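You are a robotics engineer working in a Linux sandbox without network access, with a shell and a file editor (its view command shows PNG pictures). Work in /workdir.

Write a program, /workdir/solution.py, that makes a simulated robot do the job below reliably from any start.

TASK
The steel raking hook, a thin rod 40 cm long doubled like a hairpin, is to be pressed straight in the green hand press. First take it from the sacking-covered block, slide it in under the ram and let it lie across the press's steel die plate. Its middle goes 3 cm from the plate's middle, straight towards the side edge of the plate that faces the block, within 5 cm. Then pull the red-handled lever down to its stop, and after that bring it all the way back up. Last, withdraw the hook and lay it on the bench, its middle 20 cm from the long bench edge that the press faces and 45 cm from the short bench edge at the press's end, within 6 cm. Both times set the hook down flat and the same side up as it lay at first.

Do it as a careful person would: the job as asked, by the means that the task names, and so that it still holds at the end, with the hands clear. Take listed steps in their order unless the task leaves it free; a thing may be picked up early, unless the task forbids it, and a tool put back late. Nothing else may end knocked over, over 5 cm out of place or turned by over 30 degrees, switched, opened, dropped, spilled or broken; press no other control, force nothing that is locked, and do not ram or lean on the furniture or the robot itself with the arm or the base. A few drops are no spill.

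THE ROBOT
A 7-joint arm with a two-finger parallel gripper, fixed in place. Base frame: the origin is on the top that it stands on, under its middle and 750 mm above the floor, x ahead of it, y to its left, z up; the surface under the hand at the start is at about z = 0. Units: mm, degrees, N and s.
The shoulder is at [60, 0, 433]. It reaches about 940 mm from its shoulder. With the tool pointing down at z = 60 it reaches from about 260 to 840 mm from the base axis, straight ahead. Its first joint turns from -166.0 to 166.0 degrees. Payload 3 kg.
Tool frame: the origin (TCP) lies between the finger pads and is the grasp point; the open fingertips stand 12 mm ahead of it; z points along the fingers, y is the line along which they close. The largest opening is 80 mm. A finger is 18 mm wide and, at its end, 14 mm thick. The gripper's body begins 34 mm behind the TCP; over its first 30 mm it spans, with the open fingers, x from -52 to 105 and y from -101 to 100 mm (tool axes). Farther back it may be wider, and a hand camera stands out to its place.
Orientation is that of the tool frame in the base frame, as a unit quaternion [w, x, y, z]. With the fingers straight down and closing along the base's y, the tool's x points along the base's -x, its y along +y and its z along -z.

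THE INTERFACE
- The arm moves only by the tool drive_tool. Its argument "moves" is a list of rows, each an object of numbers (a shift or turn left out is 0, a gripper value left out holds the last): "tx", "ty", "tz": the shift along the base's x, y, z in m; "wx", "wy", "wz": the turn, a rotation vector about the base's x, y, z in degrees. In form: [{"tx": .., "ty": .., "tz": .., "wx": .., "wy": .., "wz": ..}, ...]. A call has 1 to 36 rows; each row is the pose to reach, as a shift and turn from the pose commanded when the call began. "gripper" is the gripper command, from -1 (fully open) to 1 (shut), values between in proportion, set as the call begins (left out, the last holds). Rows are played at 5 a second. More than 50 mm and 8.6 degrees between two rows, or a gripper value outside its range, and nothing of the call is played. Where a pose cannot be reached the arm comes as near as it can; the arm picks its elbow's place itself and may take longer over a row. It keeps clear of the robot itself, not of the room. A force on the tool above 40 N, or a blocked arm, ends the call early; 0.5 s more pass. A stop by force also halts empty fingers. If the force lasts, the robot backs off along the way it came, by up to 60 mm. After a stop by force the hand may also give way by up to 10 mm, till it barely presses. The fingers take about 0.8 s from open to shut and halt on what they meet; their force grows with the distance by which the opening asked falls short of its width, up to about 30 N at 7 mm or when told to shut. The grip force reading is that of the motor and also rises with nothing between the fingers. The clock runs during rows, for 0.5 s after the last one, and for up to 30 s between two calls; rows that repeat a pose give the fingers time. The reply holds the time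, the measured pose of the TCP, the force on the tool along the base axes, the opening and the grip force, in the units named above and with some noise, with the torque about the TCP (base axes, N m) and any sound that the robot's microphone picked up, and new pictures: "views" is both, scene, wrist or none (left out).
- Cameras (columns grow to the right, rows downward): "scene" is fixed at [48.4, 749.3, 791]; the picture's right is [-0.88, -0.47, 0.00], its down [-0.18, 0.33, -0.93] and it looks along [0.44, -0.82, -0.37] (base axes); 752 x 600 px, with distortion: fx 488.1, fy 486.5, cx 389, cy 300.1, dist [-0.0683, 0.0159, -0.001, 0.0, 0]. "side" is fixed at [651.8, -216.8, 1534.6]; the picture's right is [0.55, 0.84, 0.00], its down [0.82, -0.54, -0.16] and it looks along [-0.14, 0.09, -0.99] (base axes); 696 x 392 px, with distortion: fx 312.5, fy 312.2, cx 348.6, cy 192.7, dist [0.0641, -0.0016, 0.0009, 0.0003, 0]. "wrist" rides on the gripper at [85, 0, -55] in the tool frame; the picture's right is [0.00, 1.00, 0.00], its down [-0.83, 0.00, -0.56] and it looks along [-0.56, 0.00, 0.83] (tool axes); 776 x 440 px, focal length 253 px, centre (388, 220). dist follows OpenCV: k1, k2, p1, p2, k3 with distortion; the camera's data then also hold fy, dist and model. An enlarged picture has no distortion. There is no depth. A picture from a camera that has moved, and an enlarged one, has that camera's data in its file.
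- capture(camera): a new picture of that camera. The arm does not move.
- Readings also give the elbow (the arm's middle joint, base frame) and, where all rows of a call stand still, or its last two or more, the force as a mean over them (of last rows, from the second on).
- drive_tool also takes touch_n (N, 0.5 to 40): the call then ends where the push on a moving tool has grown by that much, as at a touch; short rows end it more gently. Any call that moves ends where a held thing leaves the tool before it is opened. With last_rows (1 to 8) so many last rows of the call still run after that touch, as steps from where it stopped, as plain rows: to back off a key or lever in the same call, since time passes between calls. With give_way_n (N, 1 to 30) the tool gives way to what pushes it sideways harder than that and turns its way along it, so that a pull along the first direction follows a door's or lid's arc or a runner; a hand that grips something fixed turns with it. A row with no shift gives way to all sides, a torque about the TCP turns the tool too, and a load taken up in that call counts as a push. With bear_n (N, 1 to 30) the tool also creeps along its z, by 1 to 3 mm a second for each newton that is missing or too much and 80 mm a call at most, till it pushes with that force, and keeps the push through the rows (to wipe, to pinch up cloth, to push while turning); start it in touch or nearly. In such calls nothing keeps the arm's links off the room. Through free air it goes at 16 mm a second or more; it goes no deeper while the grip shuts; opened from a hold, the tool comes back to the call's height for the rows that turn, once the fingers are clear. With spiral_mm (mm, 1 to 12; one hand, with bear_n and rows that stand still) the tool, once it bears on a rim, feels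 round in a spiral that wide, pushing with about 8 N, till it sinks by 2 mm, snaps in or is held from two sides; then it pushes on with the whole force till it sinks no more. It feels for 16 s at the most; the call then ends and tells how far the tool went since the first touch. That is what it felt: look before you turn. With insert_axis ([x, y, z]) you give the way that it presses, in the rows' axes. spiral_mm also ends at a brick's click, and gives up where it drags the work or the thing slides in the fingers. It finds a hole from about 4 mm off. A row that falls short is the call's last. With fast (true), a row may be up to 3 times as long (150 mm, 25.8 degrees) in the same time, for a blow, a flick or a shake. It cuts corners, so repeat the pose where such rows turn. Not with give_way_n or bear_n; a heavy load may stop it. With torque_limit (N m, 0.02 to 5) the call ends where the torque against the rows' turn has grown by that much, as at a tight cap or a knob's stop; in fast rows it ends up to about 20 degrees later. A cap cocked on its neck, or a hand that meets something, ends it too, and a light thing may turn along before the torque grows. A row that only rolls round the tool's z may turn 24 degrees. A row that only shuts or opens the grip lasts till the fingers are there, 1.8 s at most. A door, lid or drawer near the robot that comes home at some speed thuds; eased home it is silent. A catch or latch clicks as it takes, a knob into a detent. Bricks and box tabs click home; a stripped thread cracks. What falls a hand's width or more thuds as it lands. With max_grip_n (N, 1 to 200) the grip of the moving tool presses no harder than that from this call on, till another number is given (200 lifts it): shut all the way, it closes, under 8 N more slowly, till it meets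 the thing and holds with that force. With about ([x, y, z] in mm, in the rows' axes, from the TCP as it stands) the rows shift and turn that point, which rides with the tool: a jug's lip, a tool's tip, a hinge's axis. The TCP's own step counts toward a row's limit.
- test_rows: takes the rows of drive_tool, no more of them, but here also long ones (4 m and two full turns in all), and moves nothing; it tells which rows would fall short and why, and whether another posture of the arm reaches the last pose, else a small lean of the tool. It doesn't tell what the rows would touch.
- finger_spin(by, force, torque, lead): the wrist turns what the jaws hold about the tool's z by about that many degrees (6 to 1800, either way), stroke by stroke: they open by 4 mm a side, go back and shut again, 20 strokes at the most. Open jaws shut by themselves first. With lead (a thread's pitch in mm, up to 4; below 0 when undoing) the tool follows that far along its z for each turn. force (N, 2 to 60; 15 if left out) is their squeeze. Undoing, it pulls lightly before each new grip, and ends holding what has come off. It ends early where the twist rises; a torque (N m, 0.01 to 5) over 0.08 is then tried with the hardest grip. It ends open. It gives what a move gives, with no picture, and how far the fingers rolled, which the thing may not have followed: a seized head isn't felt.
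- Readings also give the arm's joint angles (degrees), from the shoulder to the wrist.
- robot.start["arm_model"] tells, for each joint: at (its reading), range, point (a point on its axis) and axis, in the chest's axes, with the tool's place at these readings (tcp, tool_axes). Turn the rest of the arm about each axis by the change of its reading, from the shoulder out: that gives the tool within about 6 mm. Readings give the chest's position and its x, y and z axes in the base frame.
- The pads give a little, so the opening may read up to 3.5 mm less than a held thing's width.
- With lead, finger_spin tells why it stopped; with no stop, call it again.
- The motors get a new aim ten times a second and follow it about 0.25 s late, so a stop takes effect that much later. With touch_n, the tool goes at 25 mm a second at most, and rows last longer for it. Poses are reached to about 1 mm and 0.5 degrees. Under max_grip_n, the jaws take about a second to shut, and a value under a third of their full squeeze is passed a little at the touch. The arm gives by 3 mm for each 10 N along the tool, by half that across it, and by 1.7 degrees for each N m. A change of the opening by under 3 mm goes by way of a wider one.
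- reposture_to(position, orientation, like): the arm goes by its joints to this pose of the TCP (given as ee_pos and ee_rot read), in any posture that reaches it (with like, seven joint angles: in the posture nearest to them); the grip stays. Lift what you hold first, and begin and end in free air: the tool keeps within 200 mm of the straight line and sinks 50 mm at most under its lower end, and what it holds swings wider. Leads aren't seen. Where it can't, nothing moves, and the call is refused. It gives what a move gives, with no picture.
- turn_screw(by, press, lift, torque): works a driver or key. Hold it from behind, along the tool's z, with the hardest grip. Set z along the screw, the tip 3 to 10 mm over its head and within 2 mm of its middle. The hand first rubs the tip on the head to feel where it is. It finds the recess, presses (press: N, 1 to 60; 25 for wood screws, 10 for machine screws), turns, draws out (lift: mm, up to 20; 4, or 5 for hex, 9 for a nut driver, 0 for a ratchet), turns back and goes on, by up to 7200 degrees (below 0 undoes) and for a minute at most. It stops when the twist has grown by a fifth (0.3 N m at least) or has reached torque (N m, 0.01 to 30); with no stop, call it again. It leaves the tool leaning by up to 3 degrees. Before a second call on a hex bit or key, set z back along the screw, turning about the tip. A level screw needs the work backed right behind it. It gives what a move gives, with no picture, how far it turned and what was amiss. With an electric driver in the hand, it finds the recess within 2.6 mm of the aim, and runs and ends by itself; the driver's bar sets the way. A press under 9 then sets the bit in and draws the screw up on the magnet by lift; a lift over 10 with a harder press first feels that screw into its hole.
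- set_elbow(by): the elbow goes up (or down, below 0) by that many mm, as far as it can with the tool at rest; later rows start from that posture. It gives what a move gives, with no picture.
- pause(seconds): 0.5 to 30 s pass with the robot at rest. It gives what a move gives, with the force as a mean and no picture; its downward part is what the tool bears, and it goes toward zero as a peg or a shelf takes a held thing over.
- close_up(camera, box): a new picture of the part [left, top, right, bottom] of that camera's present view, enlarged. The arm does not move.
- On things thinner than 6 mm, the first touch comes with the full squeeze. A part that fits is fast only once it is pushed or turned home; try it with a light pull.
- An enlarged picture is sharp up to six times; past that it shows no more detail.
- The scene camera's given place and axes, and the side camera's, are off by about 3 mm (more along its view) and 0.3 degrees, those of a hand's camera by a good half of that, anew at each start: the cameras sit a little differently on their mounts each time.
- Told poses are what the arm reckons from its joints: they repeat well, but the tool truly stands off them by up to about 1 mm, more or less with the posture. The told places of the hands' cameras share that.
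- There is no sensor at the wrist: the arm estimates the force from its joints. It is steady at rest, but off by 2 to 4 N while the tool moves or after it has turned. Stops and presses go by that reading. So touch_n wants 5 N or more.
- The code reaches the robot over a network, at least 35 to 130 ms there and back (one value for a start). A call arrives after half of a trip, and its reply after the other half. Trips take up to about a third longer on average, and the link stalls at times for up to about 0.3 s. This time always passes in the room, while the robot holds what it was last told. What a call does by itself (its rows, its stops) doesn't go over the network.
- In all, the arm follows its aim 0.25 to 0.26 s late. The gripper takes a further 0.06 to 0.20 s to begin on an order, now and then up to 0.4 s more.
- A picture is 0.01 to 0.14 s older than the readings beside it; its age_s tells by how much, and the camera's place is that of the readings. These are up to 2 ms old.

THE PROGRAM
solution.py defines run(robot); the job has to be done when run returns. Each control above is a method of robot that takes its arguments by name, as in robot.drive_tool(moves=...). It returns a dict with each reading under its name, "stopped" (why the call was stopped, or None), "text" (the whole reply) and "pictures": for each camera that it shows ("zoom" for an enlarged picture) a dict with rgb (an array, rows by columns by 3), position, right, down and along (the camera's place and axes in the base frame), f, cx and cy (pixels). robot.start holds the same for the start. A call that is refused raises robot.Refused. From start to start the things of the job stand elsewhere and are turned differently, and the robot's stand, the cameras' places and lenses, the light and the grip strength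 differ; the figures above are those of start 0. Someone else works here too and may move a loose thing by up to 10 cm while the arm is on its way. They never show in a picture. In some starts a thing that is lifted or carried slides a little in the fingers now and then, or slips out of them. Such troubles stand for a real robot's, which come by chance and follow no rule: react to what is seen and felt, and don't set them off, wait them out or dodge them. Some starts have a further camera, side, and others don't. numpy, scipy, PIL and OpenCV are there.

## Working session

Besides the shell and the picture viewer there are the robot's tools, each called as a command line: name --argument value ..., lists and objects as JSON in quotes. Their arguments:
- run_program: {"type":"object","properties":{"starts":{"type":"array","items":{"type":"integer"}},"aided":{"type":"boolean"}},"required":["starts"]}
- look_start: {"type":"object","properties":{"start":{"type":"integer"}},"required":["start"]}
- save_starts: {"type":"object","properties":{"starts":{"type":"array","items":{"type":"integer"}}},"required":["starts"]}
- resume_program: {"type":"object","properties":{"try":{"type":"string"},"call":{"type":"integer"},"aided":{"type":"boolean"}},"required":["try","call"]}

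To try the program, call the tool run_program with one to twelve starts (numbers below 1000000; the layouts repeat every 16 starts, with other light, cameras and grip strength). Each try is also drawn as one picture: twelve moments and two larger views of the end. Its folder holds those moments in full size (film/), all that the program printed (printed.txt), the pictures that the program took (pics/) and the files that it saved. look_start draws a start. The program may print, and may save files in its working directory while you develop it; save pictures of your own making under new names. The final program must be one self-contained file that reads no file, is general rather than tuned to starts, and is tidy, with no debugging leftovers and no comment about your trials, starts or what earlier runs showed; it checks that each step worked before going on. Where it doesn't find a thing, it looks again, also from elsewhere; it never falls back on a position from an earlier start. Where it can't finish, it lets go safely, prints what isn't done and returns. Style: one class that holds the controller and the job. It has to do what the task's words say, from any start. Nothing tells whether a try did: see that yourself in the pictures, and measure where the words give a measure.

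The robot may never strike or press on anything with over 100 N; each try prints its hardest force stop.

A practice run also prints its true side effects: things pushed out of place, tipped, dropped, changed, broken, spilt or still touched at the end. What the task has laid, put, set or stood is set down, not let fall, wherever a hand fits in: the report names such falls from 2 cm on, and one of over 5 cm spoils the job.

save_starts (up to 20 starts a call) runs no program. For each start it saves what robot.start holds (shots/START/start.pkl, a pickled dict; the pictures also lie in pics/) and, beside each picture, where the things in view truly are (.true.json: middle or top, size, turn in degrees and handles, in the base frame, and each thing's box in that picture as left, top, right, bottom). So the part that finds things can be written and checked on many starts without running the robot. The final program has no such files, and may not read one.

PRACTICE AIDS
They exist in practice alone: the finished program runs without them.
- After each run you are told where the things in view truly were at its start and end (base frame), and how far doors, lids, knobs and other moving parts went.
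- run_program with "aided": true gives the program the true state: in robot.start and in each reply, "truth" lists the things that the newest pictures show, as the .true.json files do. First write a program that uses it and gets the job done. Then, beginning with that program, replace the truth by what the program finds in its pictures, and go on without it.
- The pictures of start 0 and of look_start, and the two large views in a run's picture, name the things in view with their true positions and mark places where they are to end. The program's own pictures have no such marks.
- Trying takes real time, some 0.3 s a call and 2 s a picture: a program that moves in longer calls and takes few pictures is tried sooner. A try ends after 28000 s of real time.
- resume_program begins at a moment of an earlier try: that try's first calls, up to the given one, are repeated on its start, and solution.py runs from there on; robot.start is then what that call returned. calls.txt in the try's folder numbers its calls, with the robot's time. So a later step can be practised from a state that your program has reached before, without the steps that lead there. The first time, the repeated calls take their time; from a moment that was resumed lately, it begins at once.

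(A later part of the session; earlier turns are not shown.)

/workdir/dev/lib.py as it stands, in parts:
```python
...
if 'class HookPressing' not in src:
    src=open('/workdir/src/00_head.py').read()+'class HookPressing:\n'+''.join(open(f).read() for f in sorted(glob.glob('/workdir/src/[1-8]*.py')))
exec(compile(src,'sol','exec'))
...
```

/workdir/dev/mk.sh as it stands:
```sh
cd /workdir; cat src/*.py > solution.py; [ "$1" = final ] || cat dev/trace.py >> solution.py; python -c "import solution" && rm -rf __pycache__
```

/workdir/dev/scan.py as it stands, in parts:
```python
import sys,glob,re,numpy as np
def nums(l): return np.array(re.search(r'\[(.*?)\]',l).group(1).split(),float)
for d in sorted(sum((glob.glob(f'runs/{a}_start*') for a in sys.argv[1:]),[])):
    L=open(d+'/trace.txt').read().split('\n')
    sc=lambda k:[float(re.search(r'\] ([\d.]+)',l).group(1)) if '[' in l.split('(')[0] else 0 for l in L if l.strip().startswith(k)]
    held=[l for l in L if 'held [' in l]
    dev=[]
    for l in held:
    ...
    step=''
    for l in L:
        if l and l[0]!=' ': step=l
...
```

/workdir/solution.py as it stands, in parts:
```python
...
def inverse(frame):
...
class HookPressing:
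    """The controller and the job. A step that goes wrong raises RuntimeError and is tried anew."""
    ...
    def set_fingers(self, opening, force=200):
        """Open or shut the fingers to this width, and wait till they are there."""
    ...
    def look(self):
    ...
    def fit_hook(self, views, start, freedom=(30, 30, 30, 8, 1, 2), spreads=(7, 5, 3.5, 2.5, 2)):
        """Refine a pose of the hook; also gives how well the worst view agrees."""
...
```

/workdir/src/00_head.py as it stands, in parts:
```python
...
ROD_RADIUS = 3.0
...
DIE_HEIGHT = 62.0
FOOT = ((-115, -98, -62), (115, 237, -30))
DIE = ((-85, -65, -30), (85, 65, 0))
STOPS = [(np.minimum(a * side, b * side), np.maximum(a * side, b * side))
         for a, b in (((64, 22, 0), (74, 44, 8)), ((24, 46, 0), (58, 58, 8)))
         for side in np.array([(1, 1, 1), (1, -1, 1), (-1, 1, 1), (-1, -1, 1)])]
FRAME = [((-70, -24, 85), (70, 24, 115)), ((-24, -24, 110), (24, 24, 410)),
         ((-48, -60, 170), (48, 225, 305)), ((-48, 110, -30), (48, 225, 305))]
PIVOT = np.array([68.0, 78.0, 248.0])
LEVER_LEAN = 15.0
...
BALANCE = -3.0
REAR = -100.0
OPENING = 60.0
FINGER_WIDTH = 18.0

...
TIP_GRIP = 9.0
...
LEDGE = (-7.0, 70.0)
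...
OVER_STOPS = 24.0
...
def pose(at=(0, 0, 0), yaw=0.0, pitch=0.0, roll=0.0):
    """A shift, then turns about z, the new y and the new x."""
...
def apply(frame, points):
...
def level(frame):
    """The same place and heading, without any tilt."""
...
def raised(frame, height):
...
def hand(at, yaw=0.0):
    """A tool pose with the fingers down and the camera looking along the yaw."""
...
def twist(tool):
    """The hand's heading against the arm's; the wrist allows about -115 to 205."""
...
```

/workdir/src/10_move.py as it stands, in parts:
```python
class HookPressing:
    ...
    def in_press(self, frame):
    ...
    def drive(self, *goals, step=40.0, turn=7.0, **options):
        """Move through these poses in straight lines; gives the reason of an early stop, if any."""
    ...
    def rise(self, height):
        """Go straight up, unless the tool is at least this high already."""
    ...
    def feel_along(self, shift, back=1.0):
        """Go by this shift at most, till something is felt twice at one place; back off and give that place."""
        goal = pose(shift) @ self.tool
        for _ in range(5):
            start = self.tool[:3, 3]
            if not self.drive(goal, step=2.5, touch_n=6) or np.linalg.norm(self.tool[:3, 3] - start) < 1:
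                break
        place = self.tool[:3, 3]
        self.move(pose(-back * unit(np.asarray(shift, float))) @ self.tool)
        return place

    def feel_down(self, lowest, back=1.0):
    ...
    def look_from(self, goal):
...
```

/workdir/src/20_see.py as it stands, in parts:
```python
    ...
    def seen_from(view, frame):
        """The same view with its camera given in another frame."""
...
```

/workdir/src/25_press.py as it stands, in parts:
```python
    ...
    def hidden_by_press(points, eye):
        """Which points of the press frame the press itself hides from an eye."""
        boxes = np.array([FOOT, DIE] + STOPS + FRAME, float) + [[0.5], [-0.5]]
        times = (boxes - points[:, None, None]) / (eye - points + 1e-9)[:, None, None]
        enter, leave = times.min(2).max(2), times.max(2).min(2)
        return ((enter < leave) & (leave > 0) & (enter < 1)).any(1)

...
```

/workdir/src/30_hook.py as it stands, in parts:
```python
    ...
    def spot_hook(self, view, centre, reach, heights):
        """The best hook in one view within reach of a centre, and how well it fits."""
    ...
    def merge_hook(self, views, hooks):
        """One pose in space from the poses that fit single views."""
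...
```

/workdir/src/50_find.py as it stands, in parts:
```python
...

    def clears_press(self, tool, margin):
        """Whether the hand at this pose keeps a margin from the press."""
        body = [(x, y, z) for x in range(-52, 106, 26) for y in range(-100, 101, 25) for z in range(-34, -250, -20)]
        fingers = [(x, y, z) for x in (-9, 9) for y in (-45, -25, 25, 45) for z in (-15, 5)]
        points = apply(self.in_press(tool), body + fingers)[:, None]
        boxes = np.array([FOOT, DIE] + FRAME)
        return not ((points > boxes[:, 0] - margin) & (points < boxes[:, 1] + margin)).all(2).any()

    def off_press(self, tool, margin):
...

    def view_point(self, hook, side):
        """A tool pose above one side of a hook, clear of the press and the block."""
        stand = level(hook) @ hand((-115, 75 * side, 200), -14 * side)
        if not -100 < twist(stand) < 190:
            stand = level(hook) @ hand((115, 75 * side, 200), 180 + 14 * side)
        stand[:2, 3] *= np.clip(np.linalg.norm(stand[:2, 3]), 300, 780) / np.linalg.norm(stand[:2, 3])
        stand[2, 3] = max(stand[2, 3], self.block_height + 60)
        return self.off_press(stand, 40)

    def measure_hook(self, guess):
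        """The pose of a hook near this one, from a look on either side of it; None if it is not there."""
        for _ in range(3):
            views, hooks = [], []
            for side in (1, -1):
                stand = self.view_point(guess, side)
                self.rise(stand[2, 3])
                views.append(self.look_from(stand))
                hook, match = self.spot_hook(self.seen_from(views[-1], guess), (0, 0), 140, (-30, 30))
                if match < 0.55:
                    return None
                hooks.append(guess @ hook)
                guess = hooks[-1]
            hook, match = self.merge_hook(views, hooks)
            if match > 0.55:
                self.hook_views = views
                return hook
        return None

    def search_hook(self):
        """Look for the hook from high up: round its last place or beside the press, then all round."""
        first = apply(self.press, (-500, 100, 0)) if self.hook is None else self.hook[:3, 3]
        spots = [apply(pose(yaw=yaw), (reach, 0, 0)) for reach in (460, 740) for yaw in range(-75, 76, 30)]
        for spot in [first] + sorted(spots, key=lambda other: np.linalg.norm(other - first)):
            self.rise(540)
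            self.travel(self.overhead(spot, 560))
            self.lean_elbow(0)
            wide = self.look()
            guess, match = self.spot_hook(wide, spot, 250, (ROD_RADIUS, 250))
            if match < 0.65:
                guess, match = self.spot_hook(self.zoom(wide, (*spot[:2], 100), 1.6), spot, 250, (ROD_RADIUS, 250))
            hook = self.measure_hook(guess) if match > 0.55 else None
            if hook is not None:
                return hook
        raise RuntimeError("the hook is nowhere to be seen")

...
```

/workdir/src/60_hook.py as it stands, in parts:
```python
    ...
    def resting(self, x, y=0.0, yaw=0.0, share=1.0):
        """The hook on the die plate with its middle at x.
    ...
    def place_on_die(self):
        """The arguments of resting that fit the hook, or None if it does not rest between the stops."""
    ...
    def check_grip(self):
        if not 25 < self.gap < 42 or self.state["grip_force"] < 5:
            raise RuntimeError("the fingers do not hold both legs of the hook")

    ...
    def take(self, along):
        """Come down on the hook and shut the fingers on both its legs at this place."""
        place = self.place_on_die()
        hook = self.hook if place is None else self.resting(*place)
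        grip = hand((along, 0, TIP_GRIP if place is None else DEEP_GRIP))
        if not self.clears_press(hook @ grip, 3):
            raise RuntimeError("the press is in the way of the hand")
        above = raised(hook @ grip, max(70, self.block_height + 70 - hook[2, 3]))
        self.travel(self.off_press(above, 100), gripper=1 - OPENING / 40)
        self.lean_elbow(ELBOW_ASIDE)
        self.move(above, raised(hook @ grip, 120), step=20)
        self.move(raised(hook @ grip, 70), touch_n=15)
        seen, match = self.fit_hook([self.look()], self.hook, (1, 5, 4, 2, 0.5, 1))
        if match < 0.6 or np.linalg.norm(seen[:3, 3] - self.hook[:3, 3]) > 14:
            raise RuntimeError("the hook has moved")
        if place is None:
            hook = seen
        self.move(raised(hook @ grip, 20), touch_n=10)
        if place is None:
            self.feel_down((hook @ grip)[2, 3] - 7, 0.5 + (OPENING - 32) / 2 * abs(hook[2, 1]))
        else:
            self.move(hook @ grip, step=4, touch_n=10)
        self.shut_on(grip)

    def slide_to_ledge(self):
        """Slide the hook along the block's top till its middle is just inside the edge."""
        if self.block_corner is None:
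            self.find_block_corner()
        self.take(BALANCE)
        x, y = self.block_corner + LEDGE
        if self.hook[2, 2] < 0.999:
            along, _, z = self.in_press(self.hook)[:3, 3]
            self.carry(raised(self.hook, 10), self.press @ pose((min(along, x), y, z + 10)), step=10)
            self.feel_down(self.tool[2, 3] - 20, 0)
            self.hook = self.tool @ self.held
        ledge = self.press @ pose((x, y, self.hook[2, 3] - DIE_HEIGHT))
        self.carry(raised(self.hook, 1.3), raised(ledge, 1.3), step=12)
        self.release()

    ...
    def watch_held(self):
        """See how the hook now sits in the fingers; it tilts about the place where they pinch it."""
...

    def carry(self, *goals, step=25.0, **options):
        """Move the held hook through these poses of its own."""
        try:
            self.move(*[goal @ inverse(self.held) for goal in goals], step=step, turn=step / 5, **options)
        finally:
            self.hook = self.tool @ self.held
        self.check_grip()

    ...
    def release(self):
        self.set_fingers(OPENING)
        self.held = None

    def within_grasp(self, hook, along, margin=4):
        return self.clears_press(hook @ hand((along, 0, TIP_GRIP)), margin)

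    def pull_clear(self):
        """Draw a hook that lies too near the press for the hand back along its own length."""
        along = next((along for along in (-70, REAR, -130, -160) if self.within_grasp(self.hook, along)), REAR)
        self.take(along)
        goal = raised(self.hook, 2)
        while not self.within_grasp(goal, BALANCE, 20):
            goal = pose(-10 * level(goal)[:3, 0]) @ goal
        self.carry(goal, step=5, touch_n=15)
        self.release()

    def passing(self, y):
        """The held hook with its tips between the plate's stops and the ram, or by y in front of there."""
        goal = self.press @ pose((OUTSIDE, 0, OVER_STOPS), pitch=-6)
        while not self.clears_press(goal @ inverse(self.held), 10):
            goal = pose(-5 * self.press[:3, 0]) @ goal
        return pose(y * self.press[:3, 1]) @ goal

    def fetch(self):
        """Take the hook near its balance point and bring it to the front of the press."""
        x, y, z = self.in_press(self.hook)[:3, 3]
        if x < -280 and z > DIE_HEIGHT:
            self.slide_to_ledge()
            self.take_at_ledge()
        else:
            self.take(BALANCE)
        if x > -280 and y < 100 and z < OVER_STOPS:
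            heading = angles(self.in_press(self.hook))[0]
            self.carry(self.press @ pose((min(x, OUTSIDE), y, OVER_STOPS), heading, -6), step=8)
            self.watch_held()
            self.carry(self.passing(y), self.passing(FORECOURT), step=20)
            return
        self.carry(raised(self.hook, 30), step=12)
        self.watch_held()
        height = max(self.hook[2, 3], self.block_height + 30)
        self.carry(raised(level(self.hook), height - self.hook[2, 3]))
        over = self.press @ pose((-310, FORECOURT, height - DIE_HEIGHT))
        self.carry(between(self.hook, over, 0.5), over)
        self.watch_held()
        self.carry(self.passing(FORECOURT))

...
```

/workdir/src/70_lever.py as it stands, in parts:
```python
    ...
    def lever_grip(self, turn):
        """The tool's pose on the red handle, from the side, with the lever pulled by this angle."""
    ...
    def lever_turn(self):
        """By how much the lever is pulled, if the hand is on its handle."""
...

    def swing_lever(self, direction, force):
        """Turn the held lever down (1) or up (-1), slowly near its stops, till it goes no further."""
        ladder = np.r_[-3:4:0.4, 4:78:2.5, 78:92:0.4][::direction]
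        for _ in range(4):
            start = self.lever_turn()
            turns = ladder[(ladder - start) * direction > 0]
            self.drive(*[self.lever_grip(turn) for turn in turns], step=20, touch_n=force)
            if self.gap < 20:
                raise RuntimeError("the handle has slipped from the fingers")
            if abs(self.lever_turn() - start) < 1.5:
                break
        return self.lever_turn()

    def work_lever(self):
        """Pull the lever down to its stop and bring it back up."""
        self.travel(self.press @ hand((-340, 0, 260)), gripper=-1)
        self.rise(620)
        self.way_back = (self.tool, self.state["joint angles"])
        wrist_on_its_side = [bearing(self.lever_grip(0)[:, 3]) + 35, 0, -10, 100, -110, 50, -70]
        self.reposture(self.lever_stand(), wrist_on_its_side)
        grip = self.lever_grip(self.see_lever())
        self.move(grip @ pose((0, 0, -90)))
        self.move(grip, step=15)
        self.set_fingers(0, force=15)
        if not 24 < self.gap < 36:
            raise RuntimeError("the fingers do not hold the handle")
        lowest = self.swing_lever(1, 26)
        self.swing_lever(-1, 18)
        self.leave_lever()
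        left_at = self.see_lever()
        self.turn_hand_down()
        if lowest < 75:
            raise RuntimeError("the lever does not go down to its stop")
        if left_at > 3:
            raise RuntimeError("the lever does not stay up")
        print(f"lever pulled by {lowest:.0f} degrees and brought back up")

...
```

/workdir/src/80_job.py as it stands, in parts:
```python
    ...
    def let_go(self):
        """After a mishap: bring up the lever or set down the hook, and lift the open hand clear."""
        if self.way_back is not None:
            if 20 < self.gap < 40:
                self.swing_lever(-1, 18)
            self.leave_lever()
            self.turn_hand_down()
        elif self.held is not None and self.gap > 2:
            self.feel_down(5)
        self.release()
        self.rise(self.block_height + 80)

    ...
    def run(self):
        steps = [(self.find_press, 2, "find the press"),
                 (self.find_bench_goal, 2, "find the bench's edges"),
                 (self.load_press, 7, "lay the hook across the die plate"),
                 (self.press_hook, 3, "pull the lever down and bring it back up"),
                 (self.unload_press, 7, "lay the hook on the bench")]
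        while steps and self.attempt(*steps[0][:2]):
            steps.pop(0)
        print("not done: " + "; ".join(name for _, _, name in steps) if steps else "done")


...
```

```bash
cd /workdir; python - <<'EOF'
import re
def sub(path, old, new):
    s=open(path).read()
    assert s.count(old)==1, (path, old, s.count(old))
    open(path,'w').write(s.replace(old,new))

# lever
sub('src/70_lever.py','''        ladder = np.r_[-3:4:0.4, 4:78:2.5, 78:92:0.4][::direction]
        for _ in range(4):
            start = self.lever_turn()
            turns = ladder[(ladder - start) * direction > 0]
            self.drive(*[self.lever_grip(turn) for turn in turns], step=20, touch_n=force)
            if self.gap < 20:
                raise RuntimeError("the handle has slipped from the fingers")
            if abs(self.lever_turn() - start) < 1.5:
                break
        return self.lever_turn()
''','''        ladder = np.r_[-3:2.5:0.2, 2.5:80:2.5, 80:92:0.25][::direction]
        for _ in range(5):
            start = self.lever_turn()
            turns = ladder[(ladder - start) * direction > 0]
            self.drive(*[self.lever_grip(turn) for turn in turns], step=20, touch_n=force)
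            if self.gap < 20:
                raise RuntimeError("the handle has slipped from the fingers")
            if abs(self.lever_turn() - start) < 1.5 and not 2.5 < start < 75:
                break
        return self.lever_turn()
''')
sub('src/70_lever.py','''        lowest = self.swing_lever(1, 26)
        self.swing_lever(-1, 18)''','''        lowest = self.swing_lever(1)
        self.swing_lever(-1)''')
sub('src/70_lever.py','def swing_lever(self, direction, force):','def swing_lever(self, direction):')
sub('src/70_lever.py','''        for _ in range(5):
            start = self.lever_turn()
''','''        force = 26 if direction > 0 else 12
        for _ in range(5):
            start = self.lever_turn()
''')
sub('src/80_job.py','self.swing_lever(-1, 18)','self.swing_lever(-1)')

# obstacles and view points
sub('src/50_find.py','''    def clears_press(self, tool, margin):
        """Whether the hand at this pose keeps a margin from the press."""
        body = [(x, y, z) for x in range(-52, 106, 26) for y in range(-100, 101, 25) for z in range(-34, -250, -20)]
        fingers = [(x, y, z) for x in (-9, 9) for y in (-45, -25, 25, 45) for z in (-15, 5)]
        points = apply(self.in_press(tool), body + fingers)[:, None]
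        boxes = np.array([FOOT, DIE] + FRAME)
        return not ((points > boxes[:, 0] - margin) & (points < boxes[:, 1] + margin)).all(2).any()
''','''    def clears(self, tool, margin, boxes=PRESS):
        """Whether the hand at this pose keeps a margin from these boxes of the press frame."""
        body = [(x, y, z) for x in range(-52, 106, 26) for y in range(-100, 101, 25) for z in range(-34, -250, -20)]
        fingers = [(x, y, z) for x in (-9, 9) for y in (-45, -25, 25, 45) for z in (-15, 5)]
        points = apply(self.in_press(tool), body + fingers)[:, None]
        low, high = np.array(boxes).transpose(1, 0, 2)
        return not ((points > low - margin) & (points < high + margin)).all(2).any()
''')
for f in ('src/50_find.py','src/60_hook.py'):
    s=open(f).read().replace('clears_press','clears'); open(f,'w').write(s)
sub('src/00_head.py','''PIVOT = np''','''PRESS = [FOOT, DIE] + FRAME
PIVOT = np''')
sub('src/25_press.py','np.array([FOOT, DIE] + STOPS + FRAME, float)','np.array(PRESS + STOPS, float)')

sub('src/50_find.py','''    def view_point(self, hook, side):
        """A tool pose above one side of a hook, clear of the press and the block."""
        stand = level(hook) @ hand((-115, 75 * side, 200), -14 * side)
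        if not -100 < twist(stand) < 190:
            stand = level(hook) @ hand((115, 75 * side, 200), 180 + 14 * side)
''','''    def view_point(self, hook, aside):
        """A tool pose above a hook and by this much to its left, clear of the press and the block."""
        stand = level(hook) @ hand((-115, aside, 200), -0.187 * aside)
        if not -100 < twist(stand) < 190:
            stand = level(hook) @ hand((115, aside, 200), 180 + 0.187 * aside)
''')
s=open('src/50_find.py').read()
a=s.index('    def measure_hook'); b=s.index('    def search_hook')
s=s[:a]+'''    def measure_hook(self, guess):
        """The pose of a hook near this one, from two looks across it; None if it is not there."""
        views, hooks = [], []
        for aside in (75, -75, -190, 190, 0, -75, 75):
            if aside == 190 and not views:
                break
            stand = self.view_point(guess, aside)
            self.rise(stand[2, 3])
            view = self.look_from(stand)
            hook, match = self.spot_hook(self.seen_from(view, guess), (0, 0), 140, (-30, 30))
            if match < 0.55:
                continue
            guess = guess @ hook
            views, hooks = views[-1:] + [view], hooks[-1:] + [guess]
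            if len(views) == 2:
                hook, match = self.merge_hook(views, hooks)
                if match > 0.55:
                    self.hook_views = views
                    return hook
        return None

'''+s[b:]
open('src/50_find.py','w').write(s)

# gap check, reach, recovery
sub('src/60_hook.py','if not 25 < self.gap < 42 or','if not 17 < self.gap < 42 or')
sub('src/60_hook.py','''        if not self.clears(hook @ grip, 3):
            raise RuntimeError("the press is in the way of the hand")
''','''        if not self.within_grasp(hook, along, 2):
            raise RuntimeError("there is no room for the hand at the hook")
''')
sub('src/60_hook.py','''        self.take(BALANCE)
        x, y = self.block_corner + LEDGE
''','''        self.take(BALANCE)
        if min(abs(self.gap - width) for width in self.middle_widths) > 0.7:
            self.middle_widths.append(self.gap)
            raise RuntimeError("the hook's width shows that the fingers are off its middle")
        x, y = self.block_corner + LEDGE
''')
sub('src/10_move.py','''        self.held = None
''','''        self.middle_widths = [MIDDLE_WIDTH]
        self.held = None
        self.has_fallen = False
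''')
sub('src/00_head.py','''OPENING = 60.0
''','''MIDDLE_WIDTH = 31.8
OPENING = 60.0
''')
s=open('src/60_hook.py').read()
a=s.index('    def within_grasp'); b=s.index('    def passing')
s=s[:a]+'''    def within_grasp(self, hook, along, margin=4):
        """Whether the press and the block leave room for the hand at this place of a hook."""
        boxes = list(PRESS)
        if self.block_corner is not None and hook[2, 3] < self.block_height - 20:
            x, y = self.block_corner
            boxes.append(((x - 500, y, -DIE_HEIGHT), (x, y + 500, self.block_height - DIE_HEIGHT - ROD_RADIUS)))
        return self.clears(hook @ hand((along, 0, TIP_GRIP)), margin, boxes)

    def drag_clear(self):
        """Drag a hook whose middle the hand cannot get at into the open: backward, or to the bench's front."""
        places = sorted(range(-160, 161, 20), key=abs)
        along = next((along for along in places if self.within_grasp(self.hook, along)), REAR)
        self.take(along)
        ways = (-level(self.hook)[:3, 0], -self.press[:3, 1])
        goals = (pose(far * way) @ raised(self.hook, 2) for far in range(20, 1000, 20) for way in ways)
        self.carry(next(goal for goal in goals if self.within_grasp(goal, BALANCE, 20)), step=5, touch_n=15)
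        self.feel_down(5)
        self.release()

'''+s[b:]
open('src/60_hook.py','w').write(s)
s=open('src/80_job.py').read().replace('pull_clear','drag_clear'); open('src/80_job.py','w').write(s)
s=open('dev/trace.py').read().replace('pull_clear','drag_clear'); open('dev/trace.py','w').write(s)
sub('src/60_hook.py','''        if x > -280 and y < 100 and z < OVER_STOPS:
''','''        if y < 100 and z < OVER_STOPS:
''')
EOF
grep -n "watch_held" -A12 src/60_hook.py | sed -n 1,16p
```

```text
84:    def watch_held(self):
85-        """See how the hook now sits in the fingers; it tilts about the place where they pinch it."""
86-        view = self.look()
87-        pinch = pose((inverse(self.held)[0, 3], 0, 0))
88-        for droop in (0, -4, 4, -8, 8, -12, 12, -16, -20, -24):
89-            start = self.hook @ pinch @ pose(pitch=droop) @ inverse(pinch)
90-            hook, match = self.fit_hook([view], start, (0.5, 3, 3, 2, 5, 2), (3.5, 2.5, 2, 2))
91-            if match > 0.75:
92-                self.hook = hook @ pose((0, 0, -(inverse(start @ pinch) @ hook @ pinch)[2, 3]))
93-                self.held = inverse(self.tool) @ self.hook
94-                return
95-        raise RuntimeError("the hook hangs askew in the fingers")
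96-
--
155:            self.watch_held()
156-            self.carry(self.passing(y), self.passing(FORECOURT), step=20)
```

```bash
cd /workdir; python - <<'EOF'
def sub(path, old, new):
    s=open(path).read()
    assert s.count(old)==1, (path, old, s.count(old))
    open(path,'w').write(s.replace(old,new))
sub('src/70_lever.py','''            if abs(self.lever_turn() - start) < 1.5 and not 2.5 < start < 75:
''','''            near_stop = start > 75 if direction > 0 else start < 2.5
            if near_stop and abs(self.lever_turn() - start) < 1.5:
''')
s=open('src/60_hook.py').read()
a=s.index('    def watch_held'); b=s.index('    def carry')
s=s[:a]+'''    def watch_held(self):
        """See how the hook now sits in the fingers; it tilts about the place where they pinch it."""
        pinch = pose((inverse(self.held)[0, 3], 0, 0))
        for enough in (0.75, 0.55):
            view = self.look()
            for droop in (0, -4, 4, -8, 8, -12, 12, -16, -20, -24):
                start = self.hook @ pinch @ pose(pitch=droop) @ inverse(pinch)
                hook, match = self.fit_hook([view], start, (0.5, 3, 3, 2, 5, 2), (3.5, 2.5, 2, 2))
                if match > enough:
                    self.hook = hook @ pose((0, 0, -(inverse(start @ pinch) @ hook @ pinch)[2, 3]))
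                    self.held = inverse(self.tool) @ self.hook
                    return
            self.carry(raised(self.hook, 10), step=5, touch_n=10)
        raise RuntimeError("the hook hangs askew in the fingers")

'''+s[b:]
open('src/60_hook.py','w').write(s)
sub('src/80_job.py','''        elif self.held is not None and self.gap > 2:
            self.feel_down(5)
''','''        elif self.held is not None:
            self.set_fingers(0)
            if self.gap > 2:
                self.feel_down(5)
            else:
                self.has_fallen = True
''')
sub('src/80_job.py','''        print("not done: "''','''        if self.has_fallen:
            print("not confirmed: which side is up; the hook slipped from the fingers, and its sides look alike")
        print("not done: "''')
EOF
sh dev/mk.sh; awk 'length>120' solution.py | head
```

```text
                _log("   #%d" % _T["calls"], n[:5], r["t"], r["ee_pos"], "gap", r["finger_gap"], r["grip_force"], "F", r["force"], "el", round(r["elbow"][2]), np.round(r["joint angles"]).astype(int), (r["stopped"] or "")[:60], [l for l in r["text"].split("\n") if "sound" in l.lower() or "heard" in l.lower()] or "")
        if name not in ("look", "zoom", "fit_die", "spot_hook", "merge_hook", "press_guess", "bench_edge", "see_lever"): _log(name)
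            _pk.dump(dict(pic={k: v for k, v in r.items() if k not in ("grey", "colour")}, truth=[t] if t else None, ee=(self.state["ee_pos"], self.state["ee_rot"]), gap=self.gap), open("v%02d.pkl" % _T["n"], "wb"))
for _n in "look zoom fit_die spot_hook merge_hook press_guess watch_held bench_edge see_lever swing_lever find_bench_goal find_hook find_block_corner block_front slide_to_ledge take_at_ledge take fetch rest_on_die slide_in slide_out drag_clear lay_on_bench let_go work_lever".split():
```

run_program --starts '[44,45,46,47,48,49,50,51,52,53,54,55]'

```text
start 44: the program ran to its end; ended at 165 s after 101 calls; force stops 0; side effects: rake doesn't lie flat; picture: runs/027_start44/film.png
truly, at the start (base frame, mm): raking hook middle [463.0, 229.0, 188.0], turned -40.0 degrees; press die top [799.0, -247.0, 62.0], turned -45.0 degrees; press lever middle [929.0, -211.0, 456.0], turned to -0.0 degrees (shut 0.0, open 85.0); bench's press end top [516.0, -474.0, 0.0], turned -45.0 degrees
truly, at the end (base frame, mm): raking hook middle [701.0, -141.0, 50.0], turned -43.0 degrees; press die top [799.0, -247.0, 62.0], turned -45.0 degrees; press lever middle [929.0, -211.0, 456.0], turned to -0.0 degrees (shut 0.0, open 85.0); bench's press end top [516.0, -474.0, 0.0], turned -45.0 degrees; press ram middle [799.0, -247.0, 281.0], slid to -0.0 (shut 0.0, open 86.0)
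truly, parts that move: press lever turns from 0 (shut) to 85 (open) degrees: -0 at the start, -0 to -0 on the way, -0 at the end; press ram slides from 0 (shut) to 86 (open) mm: -0 at the start, -0 to -0 on the way, -0 at the end; hinge's free leaf turns from 178 (shut) to 0 (open) degrees: -0 at the start, -0 to -0 on the way, -0 at the end; hinge's free leaf turns from 178 (shut) to 0 (open) degrees: -0 at the start, -0 to -0 on the way, -0 at the end; hinge's free leaf turns from 178 (shut) to 0 (open) degrees: -0 at the start, -0 to -0 on the way, -0 at the end
load_press: there is no room for the hand at the hook
load_press: there is no room for the hand at the hook
load_press: there is no room for the hand at the hook
load_press: there is no room for the hand at the hook
load_press: there is no room for the hand at the hook
load_press: there is no room for the hand at the hook
load_press: there is no room for the hand at the hook
not done: lay the hook across the die plate; pull the lever down and bring it back up; lay the hook on the bench

start 45: the program ran to its end; ended at 164 s after 102 calls; force stops 0; side effects: rake doesn't lie flat; picture: runs/027_start45/film.png
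truly, at the start (base frame, mm): raking hook middle [524.0, 248.0, 188.0], turned -43.0 degrees; press die top [799.0, -247.0, 62.0], turned -45.0 degrees; press lever middle [929.0, -211.0, 456.0], turned to -0.0 degrees (shut 0.0, open 85.0); bench's press end top [516.0, -474.0, 0.0], turned -45.0 degrees
truly, at the end (base frame, mm): raking hook middle [701.0, -143.0, 50.0], turned -43.0 degrees; press die top [799.0, -247.0, 62.0], turned -45.0 degrees; press lever middle [929.0, -211.0, 456.0], turned to -0.0 degrees (shut 0.0, open 85.0); bench's press end top [516.0, -474.0, 0.0], turned -45.0 degrees; press ram middle [799.0, -247.0, 281.0], slid to -0.0 (shut 0.0, open 86.0)
truly, parts that move: press lever turns from 0 (shut) to 85 (open) degrees: -0 at the start, -0 to -0 on the way, -0 at the end; press ram slides from 0 (shut) to 86 (open) mm: -0 at the start, -0 to -0 on the way, -0 at the end
load_press: there is no room for the hand at the hook
load_press: there is no room for the hand at the hook
load_press: there is no room for the hand at the hook
load_press: there is no room for the hand at the hook
load_press: there is no room for the hand at the hook
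load_press: there is no room for the hand at the hook
load_press: there is no room for the hand at the hook
not done: lay the hook across the die plate; pull the lever down and bring it back up; lay the hook on the bench

start 46: the program ran to its end; ended at 163 s after 101 calls; force stops 0; side effects: rake doesn't lie flat; picture: runs/027_start46/film.png
truly, at the start (base frame, mm): raking hook middle [503.0, 190.0, 188.0], turned -42.0 degrees; press die top [799.0, -247.0, 62.0], turned -45.0 degrees; press lever middle [929.0, -211.0, 456.0], turned to -0.0 degrees (shut 0.0, open 85.0); bench's press end top [516.0, -474.0, 0.0], turned -45.0 degrees
truly, at the end (base frame, mm): raking hook middle [702.0, -143.0, 50.0], turned -43.0 degrees; press die top [799.0, -247.0, 62.0], turned -45.0 degrees; press lever middle [929.0, -211.0, 456.0], turned to -0.0 degrees (shut 0.0, open 85.0); bench's press end top [516.0, -474.0, 0.0], turned -45.0 degrees; press ram middle [799.0, -247.0, 281.0], slid to -0.0 (shut 0.0, open 86.0)
truly, parts that move: press lever turns from 0 (shut) to 85 (open) degrees: -0 at the start, -0 to -0 on the way, -0 at the end; press ram slides from 0 (shut) to 86 (open) mm: -0 at the start, -0 to -0 on the way, -0 at the end
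load_press: there is no room for the hand at the hook
load_press: there is no room for the hand at the hook
load_press: there is no room for the hand at the hook
load_press: there is no room for the hand at the hook
load_press: there is no room for the hand at the hook
load_press: there is no room for the hand at the hook
load_press: there is no room for the hand at the hook
not done: lay the hook across the die plate; pull the lever down and bring it back up; lay the hook on the bench

start 47: the program ran to its end; ended at 165 s after 103 calls; force stops 0; side effects: rake doesn't lie flat; picture: runs/027_start47/film.png
truly, at the start (base frame, mm): raking hook middle [533.0, 245.0, 188.0], turned -32.0 degrees; press die top [799.0, -247.0, 62.0], turned -45.0 degrees; press lever middle [929.0, -211.0, 456.0], turned to -0.0 degrees (shut 0.0, open 85.0); bench's press end top [516.0, -474.0, 0.0], turned -45.0 degrees
truly, at the end (base frame, mm): raking hook middle [702.0, -144.0, 50.0], turned -43.0 degrees; press die top [799.0, -247.0, 62.0], turned -45.0 degrees; press lever middle [929.0, -211.0, 456.0], turned to -0.0 degrees (shut 0.0, open 85.0); bench's press end top [516.0, -474.0, 0.0], turned -45.0 degrees; press ram middle [799.0, -247.0, 281.0], slid to -0.0 (shut 0.0, open 86.0)
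truly, parts that move: press lever turns from 0 (shut) to 85 (open) degrees: -0 at the start, -0 to -0 on the way, -0 at the end; press ram slides from 0 (shut) to 86 (open) mm: -0 at the start, -0 to -0 on the way, -0 at the end; hinge's free leaf turns from 178 (shut) to 0 (open) degrees: -0 at the start, -0 to -0 on the way, -0 at the end; hinge's free leaf turns from 178 (shut) to 0 (open) degrees: -0 at the start, -0 to -0 on the way, -0 at the end; hinge's free leaf turns from 178 (shut) to 0 (open) degrees: -0 at the start, -0 to -0 on the way, -0 at the end
load_press: there is no room for the hand at the hook
load_press: there is no room for the hand at the hook
load_press: there is no room for the hand at the hook
load_press: there is no room for the hand at the hook
load_press: there is no room for the hand at the hook
load_press: there is no room for the hand at the hook
load_press: there is no room for the hand at the hook
not done: lay the hook across the die plate; pull the lever down and bring it back up; lay the hook on the bench

start 48: the program ran to its end; ended at 160 s after 101 calls; force stops 0; side effects: rake doesn't lie flat; picture: runs/027_start48/film.png
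truly, at the start (base frame, mm): raking hook middle [532.0, 199.0, 188.0], turned -24.0 degrees; press die top [799.0, -247.0, 62.0], turned -45.0 degrees; press lever middle [929.0, -211.0, 456.0], turned to -0.0 degrees (shut 0.0, open 85.0); bench's press end top [516.0, -474.0, 0.0], turned -45.0 degrees
truly, at the end (base frame, mm): raking hook middle [700.0, -141.0, 50.0], turned -43.0 degrees; press die top [799.0, -247.0, 62.0], turned -45.0 degrees; press lever middle [929.0, -211.0, 456.0], turned to -0.0 degrees (shut 0.0, open 85.0); bench's press end top [516.0, -474.0, 0.0], turned -45.0 degrees; press ram middle [799.0, -247.0, 281.0], slid to -0.0 (shut 0.0, open 86.0)
truly, parts that move: press lever turns from 0 (shut) to 85 (open) degrees: -0 at the start, -0 to -0 on the way, -0 at the end; press ram slides from 0 (shut) to 86 (open) mm: -0 at the start, -0 to -0 on the way, -0 at the end; hinge's free leaf turns from 178 (shut) to 0 (open) degrees: -0 at the start, -0 to -0 on the way, -0 at the end; hinge's free leaf turns from 178 (shut) to 0 (open) degrees: -0 at the start, -0 to -0 on the way, -0 at the end; hinge's free leaf turns from 178 (shut) to 0 (open) degrees: -0 at the start, -0 to -0 on the way, -0 at the end
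load_press: there is no room for the hand at the hook
load_press: there is no room for the hand at the hook
load_press: there is no room for the hand at the hook
load_press: there is no room for the hand at the hook
load_press: there is no room for the hand at the hook
load_press: there is no room for the hand at the hook
load_press: there is no room for the hand at the hook
not done: lay the hook across the die plate; pull the lever down and bring it back up; lay the hook on the bench

start 49: the program ran to its end; ended at 156 s after 100 calls; force stops 0; side effects: rake doesn't lie flat; picture: runs/027_start49/film.png
truly, at the start (base frame, mm): raking hook middle [585.0, 250.0, 188.0], turned -43.0 degrees; press die top [799.0, -247.0, 62.0], turned -45.0 degrees; press lever middle [929.0, -211.0, 456.0], turned to -0.0 degrees (shut 0.0, open 85.0); bench's press end top [516.0, -474.0, 0.0], turned -45.0 degrees
truly, at the end (base frame, mm): raking hook middle [703.0, -144.0, 50.0], turned -43.0 degrees; press die top [799.0, -247.0, 62.0], turned -45.0 degrees; press lever middle [929.0, -211.0, 456.0], turned to -0.0 degrees (shut 0.0, open 85.0); bench's press end top [516.0, -474.0, 0.0], turned -45.0 degrees; press ram middle [799.0, -247.0, 281.0], slid to -0.0 (shut 0.0, open 86.0)
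truly, parts that move: press lever turns from 0 (shut) to 85 (open) degrees: -0 at the start, -0 to -0 on the way, -0 at the end; press ram slides from 0 (shut) to 86 (open) mm: -0 at the start, -0 to -0 on the way, -0 at the end; hinge's free leaf turns from 178 (shut) to 0 (open) degrees: -0 at the start, -0 to -0 on the way, -0 at the end; hinge's free leaf turns from 178 (shut) to 0 (open) degrees: -0 at the start, -0 to -0 on the way, -0 at the end; hinge's free leaf turns from 178 (shut) to 0 (open) degrees: -0 at the start, -0 to -0 on the way, -0 at the end
load_press: there is no room for the hand at the hook
load_press: there is no room for the hand at the hook
load_press: there is no room for the hand at the hook
load_press: there is no room for the hand at the hook
load_press: there is no room for the hand at the hook
load_press: there is no room for the hand at the hook
load_press: there is no room for the hand at the hook
not done: lay the hook across the die plate; pull the lever down and bring it back up; lay the hook on the bench

start 50: the program ran to its end; ended at 173 s after 101 calls; force stops 0; side effects: rake doesn't lie flat; picture: runs/027_start50/film.png
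truly, at the start (base frame, mm): raking hook middle [498.0, 234.0, 188.0], turned -57.0 degrees; press die top [799.0, -247.0, 62.0], turned -45.0 degrees; press lever middle [929.0, -211.0, 456.0], turned to -0.0 degrees (shut 0.0, open 85.0); bench's press end top [516.0, -474.0, 0.0], turned -45.0 degrees
truly, at the end (base frame, mm): raking hook middle [691.0, -134.0, 48.0], turned -43.0 degrees; press die top [799.0, -247.0, 62.0], turned -45.0 degrees; press lever middle [929.0, -211.0, 456.0], turned to -0.0 degrees (shut 0.0, open 85.0); bench's press end top [516.0, -474.0, 0.0], turned -45.0 degrees; press ram middle [799.0, -247.0, 281.0], slid to -0.0 (shut 0.0, open 86.0)
truly, parts that move: press lever turns from 0 (shut) to 85 (open) degrees: -0 at the start, -0 to -0 on the way, -0 at the end; press ram slides from 0 (shut) to 86 (open) mm: -0 at the start, -0 to -0 on the way, -0 at the end; hinge's free leaf turns from 178 (shut) to 0 (open) degrees: -0 at the start, -0 to -0 on the way, -0 at the end; hinge's free leaf turns from 178 (shut) to 0 (open) degrees: -0 at the start, -0 to -0 on the way, -0 at the end; hinge's free leaf turns from 178 (shut) to 0 (open) degrees: -0 at the start, -0 to -0 on the way, -0 at the end
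load_press: there is no room for the hand at the hook
load_press: there is no room for the hand at the hook
load_press: there is no room for the hand at the hook
load_press: there is no room for the hand at the hook
load_press: there is no room for the hand at the hook
load_press: there is no room for the hand at the hook
load_press: there is no room for the hand at the hook
not done: lay the hook across the die plate; pull the lever down and bring it back up; lay the hook on the bench

start 51: the program ran to its end; ended at 159 s after 101 calls; force stops 0; side effects: rake doesn't lie flat; picture: runs/027_start51/film.png
truly, at the start (base frame, mm): raking hook middle [523.0, 199.0, 188.0], turned -40.0 degrees; press die top [799.0, -247.0, 62.0], turned -45.0 degrees; press lever middle [929.0, -211.0, 456.0], turned to -0.0 degrees (shut 0.0, open 85.0); bench's press end top [516.0, -474.0, 0.0], turned -45.0 degrees
truly, at the end (base frame, mm): raking hook middle [702.0, -142.0, 50.0], turned -44.0 degrees; press die top [799.0, -247.0, 62.0], turned -45.0 degrees; press lever middle [929.0, -211.0, 456.0], turned to -0.0 degrees (shut 0.0, open 85.0); bench's press end top [516.0, -474.0, 0.0], turned -45.0 degrees; press ram middle [799.0, -247.0, 281.0], slid to -0.0 (shut 0.0, open 86.0)
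truly, parts that move: press lever turns from 0 (shut) to 85 (open) degrees: -0 at the start, -0 to -0 on the way, -0 at the end; press ram slides from 0 (shut) to 86 (open) mm: -0 at the start, -0 to -0 on the way, -0 at the end; hinge's free leaf turns from 178 (shut) to 0 (open) degrees: -0 at the start, -0 to -0 on the way, -0 at the end; hinge's free leaf turns from 178 (shut) to 0 (open) degrees: -0 at the start, -0 to -0 on the way, -0 at the end; hinge's free leaf turns from 178 (shut) to 0 (open) degrees: -0 at the start, -0 to -0 on the way, -0 at the end
load_press: there is no room for the hand at the hook
load_press: there is no room for the hand at the hook
load_press: there is no room for the hand at the hook
load_press: there is no room for the hand at the hook
load_press: there is no room for the hand at the hook
load_press: there is no room for the hand at the hook
load_press: there is no room for the hand at the hook
not done: lay the hook across the die plate; pull the lever down and bring it back up; lay the hook on the bench

start 52: the program ran to its end; ended at 169 s after 101 calls; force stops 0; side effects: rake doesn't lie flat; picture: runs/027_start52/film.png
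truly, at the start (base frame, mm): raking hook middle [457.0, 208.0, 188.0], turned -51.0 degrees; press die top [799.0, -247.0, 62.0], turned -45.0 degrees; press lever middle [929.0, -211.0, 456.0], turned to -0.0 degrees (shut 0.0, open 85.0); bench's press end top [516.0, -474.0, 0.0], turned -45.0 degrees
truly, at the end (base frame, mm): raking hook middle [702.0, -145.0, 50.0], turned -43.0 degrees; press die top [799.0, -247.0, 62.0], turned -45.0 degrees; press lever middle [929.0, -211.0, 456.0], turned to -0.0 degrees (shut 0.0, open 85.0); bench's press end top [516.0, -474.0, 0.0], turned -45.0 degrees; press ram middle [799.0, -247.0, 281.0], slid to -0.0 (shut 0.0, open 86.0)
truly, parts that move: press lever turns from 0 (shut) to 85 (open) degrees: -0 at the start, -0 to -0 on the way, -0 at the end; press ram slides from 0 (shut) to 86 (open) mm: -0 at the start, -0 to -0 on the way, -0 at the end; hinge's free leaf turns from 178 (shut) to 0 (open) degrees: -0 at the start, -0 to -0 on the way, -0 at the end; hinge's free leaf turns from 178 (shut) to 0 (open) degrees: -0 at the start, -0 to -0 on the way, -0 at the end; hinge's free leaf turns from 178 (shut) to 0 (open) degrees: -0 at the start, -0 to -0 on the way, -0 at the end
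load_press: there is no room for the hand at the hook
load_press: there is no room for the hand at the hook
load_press: there is no room for the hand at the hook
load_press: there is no room for the hand at the hook
load_press: there is no room for the hand at the hook
load_press: there is no room for the hand at the hook
load_press: there is no room for the hand at the hook
not done: lay the hook across the die plate; pull the lever down and bring it back up; lay the hook on the bench

start 53: the program ran to its end; ended at 170 s after 101 calls; force stops 0; side effects: rake doesn't lie flat; picture: runs/027_start53/film.png
truly, at the start (base frame, mm): raking hook middle [440.0, 235.0, 188.0], turned -49.0 degrees; press die top [799.0, -247.0, 62.0], turned -45.0 degrees; press lever middle [929.0, -211.0, 456.0], turned to -0.0 degrees (shut 0.0, open 85.0); bench's press end top [516.0, -474.0, 0.0], turned -45.0 degrees
truly, at the end (base frame, mm): raking hook middle [703.0, -144.0, 50.0], turned -43.0 degrees; press die top [799.0, -247.0, 62.0], turned -45.0 degrees; press lever middle [929.0, -211.0, 456.0], turned to -0.0 degrees (shut 0.0, open 85.0); bench's press end top [516.0, -474.0, 0.0], turned -45.0 degrees; press ram middle [799.0, -247.0, 281.0], slid to -0.0 (shut 0.0, open 86.0)
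truly, parts that move: press lever turns from 0 (shut) to 85 (open) degrees: -0 at the start, -0 to -0 on the way, -0 at the end; press ram slides from 0 (shut) to 86 (open) mm: -0 at the start, -0 to -0 on the way, -0 at the end; hinge's free leaf turns from 178 (shut) to 0 (open) degrees: -0 at the start, -0 to -0 on the way, -0 at the end; hinge's free leaf turns from 178 (shut) to 0 (open) degrees: -0 at the start, -0 to -0 on the way, -0 at the end; hinge's free leaf turns from 178 (shut) to 0 (open) degrees: -0 at the start, -0 to -0 on the way, -0 at the end
load_press: there is no room for the hand at the hook
load_press: there is no room for the hand at the hook
load_press: there is no room for the hand at the hook
load_press: there is no room for the hand at the hook
load_press: there is no room for the hand at the hook
load_press: there is no room for the hand at the hook
load_press: there is no room for the hand at the hook
not done: lay the hook across the die plate; pull the lever down and bring it back up; lay the hook on the bench

start 54: the program ran to its end; ended at 165 s after 101 calls; force stops 0; side effects: rake doesn't lie flat; picture: runs/027_start54/film.png
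truly, at the start (base frame, mm): raking hook middle [503.0, 190.0, 188.0], turned -42.0 degrees; press die top [799.0, -247.0, 62.0], turned -45.0 degrees; press lever middle [929.0, -211.0, 456.0], turned to -0.0 degrees (shut 0.0, open 85.0); bench's press end top [516.0, -474.0, 0.0], turned -45.0 degrees
truly, at the end (base frame, mm): raking hook middle [698.0, -140.0, 49.0], turned -43.0 degrees; press die top [799.0, -247.0, 62.0], turned -45.0 degrees; press lever middle [929.0, -211.0, 456.0], turned to -0.0 degrees (shut 0.0, open 85.0); bench's press end top [516.0, -474.0, 0.0], turned -45.0 degrees; press ram middle [799.0, -247.0, 281.0], slid to -0.0 (shut 0.0, open 86.0)
truly, parts that move: press lever turns from 0 (shut) to 85 (open) degrees: -0 at the start, -0 to -0 on the way, -0 at the end; press ram slides from 0 (shut) to 86 (open) mm: -0 at the start, -0 to -0 on the way, -0 at the end; hinge's free leaf turns from 178 (shut) to 0 (open) degrees: -0 at the start, -0 to -0 on the way, -0 at the end; hinge's free leaf turns from 178 (shut) to 0 (open) degrees: -0 at the start, -0 to -0 on the way, -0 at the end; hinge's free leaf turns from 178 (shut) to 0 (open) degrees: -0 at the start, -0 to -0 on the way, -0 at the end
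load_press: there is no room for the hand at the hook
load_press: there is no room for the hand at the hook
load_press: there is no room for the hand at the hook
load_press: there is no room for the hand at the hook
load_press: there is no room for the hand at the hook
load_press: there is no room for the hand at the hook
load_press: there is no room for the hand at the hook
not done: lay the hook across the die plate; pull the lever down and bring it back up; lay the hook on the bench

start 55: the program ran to its end; ended at 158 s after 100 calls; force stops 0; side effects: rake doesn't lie flat; picture: runs/027_start55/film.png
truly, at the start (base frame, mm): raking hook middle [503.0, 190.0, 188.0], turned -42.0 degrees; press die top [799.0, -247.0, 62.0], turned -45.0 degrees; press lever middle [929.0, -211.0, 456.0], turned to -0.0 degrees (shut 0.0, open 85.0); bench's press end top [516.0, -474.0, 0.0], turned -45.0 degrees
truly, at the end (base frame, mm): raking hook middle [700.0, -141.0, 50.0], turned -43.0 degrees; press die top [799.0, -247.0, 62.0], turned -45.0 degrees; press lever middle [929.0, -211.0, 456.0], turned to -0.0 degrees (shut 0.0, open 85.0); bench's press end top [516.0, -474.0, 0.0], turned -45.0 degrees; press ram middle [799.0, -247.0, 281.0], slid to -0.0 (shut 0.0, open 86.0)
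truly, parts that move: press lever turns from 0 (shut) to 85 (open) degrees: -0 at the start, -0 to -0 on the way, -0 at the end; press ram slides from 0 (shut) to 86 (open) mm: -0 at the start, -0 to -0 on the way, -0 at the end; hinge's free leaf turns from 178 (shut) to 0 (open) degrees: -0 at the start, -0 to -0 on the way, -0 at the end; hinge's free leaf turns from 178 (shut) to 0 (open) degrees: -0 at the start, -0 to -0 on the way, -0 at the end
load_press: there is no room for the hand at the hook
load_press: there is no room for the hand at the hook
load_press: there is no room for the hand at the hook
load_press: there is no room for the hand at the hook
load_press: there is no room for the hand at the hook
load_press: there is no room for the hand at the hook
load_press: there is no room for the hand at the hook
not done: lay the hook across the die plate; pull the lever down and bring it back up; lay the hook on the bench
```

```bash
cd /workdir; python - <<'EOF'
import numpy as np, solution as S
from solution import *
class R: start={"ee_pos":[0,0,0],"ee_rot":[1,0,0,0]}
j=HookPressing(R); j.press=pose((799,-247,62),-45); j.block_corner=np.array([-381,51.]); j.block_height=188
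h=j.resting(-140)
print('rear: press only',j.clears(h@hand((-100,0,1)),3),'with block',j.within_grasp(h,-100,2),'| balance',j.within_grasp(h,BALANCE))
for x in (-130,-140,-150,-160,-180,-200): print(x, j.within_grasp(j.resting(x),BALANCE), j.place_on_die.__name__)
EOF
python - <<'EOF'
def sub(path, old, new):
    s=open(path).read()
    assert s.count(old)==1, (path, old, s.count(old))
    open(path,'w').write(s.replace(old,new))
sub('/workdir/src/60_hook.py','''        if not self.within_grasp(hook, along, 2):
            raise RuntimeError("there is no room for the hand at the hook")
''','''        if not self.clears(hook @ grip, 3):
            raise RuntimeError("the press is in the way of the hand")
''')
sub('/workdir/src/60_hook.py','''        places = sorted(range(-160, 161, 20), key=abs)
        along = next((along for along in places if self.within_grasp(self.hook, along)), REAR)
        self.take(along)
''','''        places = [along for along in range(-160, 161, 20) if self.within_grasp(self.hook, along)]
        if not places:
            raise RuntimeError("there is no room for the hand at the hook")
        self.take(min(places, key=abs))
''')
EOF
sh dev/mk.sh; python dev/scan.py 027 | cut -c1-160
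```

```text
rear: press only True with block False | balance True
-130 True place_on_die
-140 True place_on_die
-150 True place_on_die
-160 True place_on_die
-180 True place_on_die
-200 True place_on_die
027_start44 press 0.57 die 0.66 spot 0.9 merge 0.9 edges 2 grip 21.7 held -0 0 0 0
027_start45 press 0.69 die 0.71 spot 0.86 merge 0.91 edges 2 grip 37.5 held 0 -1 0 1
027_start46 press 0.67 die 0.7 spot 0.93 merge 0.93 edges 2 grip 34.1 held 0 0 0 1
027_start47 press 0.63 die 0.8 spot 0.94 merge 0.93 edges 2 grip 27.3 held -0 0 0 1
027_start48 press 0.76 die 0.8 spot 0.91 merge 0.91 edges 2 grip 44.5 held -0 0 0 1
027_start49 press 0.74 die 0.77 spot 1.0 merge 0.97 edges 2 grip 38.5 held 0 1 -0 1
027_start50 press 0.71 die 0.72 spot 0.86 merge 0.93 edges 2 grip 36.5 held 0 -1 -2 -3
027_start51 press 0.69 die 0.74 spot 0.94 merge 0.94 edges 2 grip 24.6 held 1 0 1 1
027_start52 press 0.63 die 0.85 spot 0.91 merge 0.91 edges 2 grip 23.4 held -1 -0 0 1
027_start53 press 0.73 die 0.75 spot 0.91 merge 0.91 edges 2 grip 41.3 held -0 -0 0 0
027_start54 press 0.74 die 0.74 spot 0.88 merge 0.88 edges 2 grip 22.6 held -0 0 -0 -3
027_start55 press 0.72 die 0.76 spot 0.91 merge 0.91 edges 2 grip 41.4 held -1 -0 -1 0
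```

run_program --starts '[56,57]'

```text
start 56: the program ran to its end; ended at 297 s after 148 calls; force stops 1, the hardest at 40 N; side effects: none; picture: runs/028_start56/film.png
truly, at the start (base frame, mm): raking hook middle [479.0, 167.0, 188.0], turned -44.0 degrees; press die top [799.0, -247.0, 62.0], turned -45.0 degrees; press lever middle [929.0, -211.0, 456.0], turned to -0.0 degrees (shut 0.0, open 85.0); bench's press end top [516.0, -474.0, 0.0], turned -45.0 degrees
truly, at the end (base frame, mm): raking hook middle [546.0, -441.0, 3.0], turned -43.0 degrees; press die top [799.0, -247.0, 62.0], turned -45.0 degrees; press lever middle [929.0, -211.0, 456.0], turned to -0.0 degrees (shut 0.0, open 85.0); bench's press end top [516.0, -474.0, 0.0], turned -45.0 degrees; press ram middle [799.0, -247.0, 281.0], slid to 0.0 (shut 0.0, open 86.0)
truly, parts that move: press lever turns from 0 (shut) to 85 (open) degrees: -0 at the start, -0 to 81.8 on the way, -0 at the end; press ram slides from 0 (shut) to 86 (open) mm: -0 at the start, -0 to 82.8 on the way, 0 at the end; hinge's free leaf turns from 178 (shut) to 0 (open) degrees: -0 at the start, -0 to -0 on the way, -0 at the end
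hook lies across the die plate, 1 mm from its place
lever pulled by 82 degrees and brought back up
hook lies on the bench, 3 mm from its place
done

start 57: the program ran to its end; ended at 300 s after 143 calls; force stops 0; side effects: none; picture: runs/028_start57/film.png
truly, at the start (base frame, mm): raking hook middle [580.0, 245.0, 188.0], turned -42.0 degrees; press die top [799.0, -247.0, 62.0], turned -45.0 degrees; press lever middle [929.0, -211.0, 456.0], turned to -0.0 degrees (shut 0.0, open 85.0); bench's press end top [516.0, -474.0, 0.0], turned -45.0 degrees
truly, at the end (base frame, mm): raking hook middle [552.0, -449.0, 3.0], turned -43.0 degrees; press die top [799.0, -247.0, 62.0], turned -45.0 degrees; press lever middle [929.0, -211.0, 456.0], turned to -0.0 degrees (shut 0.0, open 85.0); bench's press end top [516.0, -474.0, 0.0], turned -45.0 degrees; press ram middle [799.0, -247.0, 281.0], slid to 0.0 (shut 0.0, open 86.0)
truly, parts that move: press lever turns from 0 (shut) to 85 (open) degrees: -0 at the start, -0 to 81.8 on the way, -0 at the end; press ram slides from 0 (shut) to 86 (open) mm: -0 at the start, -0 to 82.8 on the way, 0 at the end
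hook lies across the die plate, 1 mm from its place
lever pulled by 82 degrees and brought back up
hook lies on the bench, 2 mm from its place
done
```

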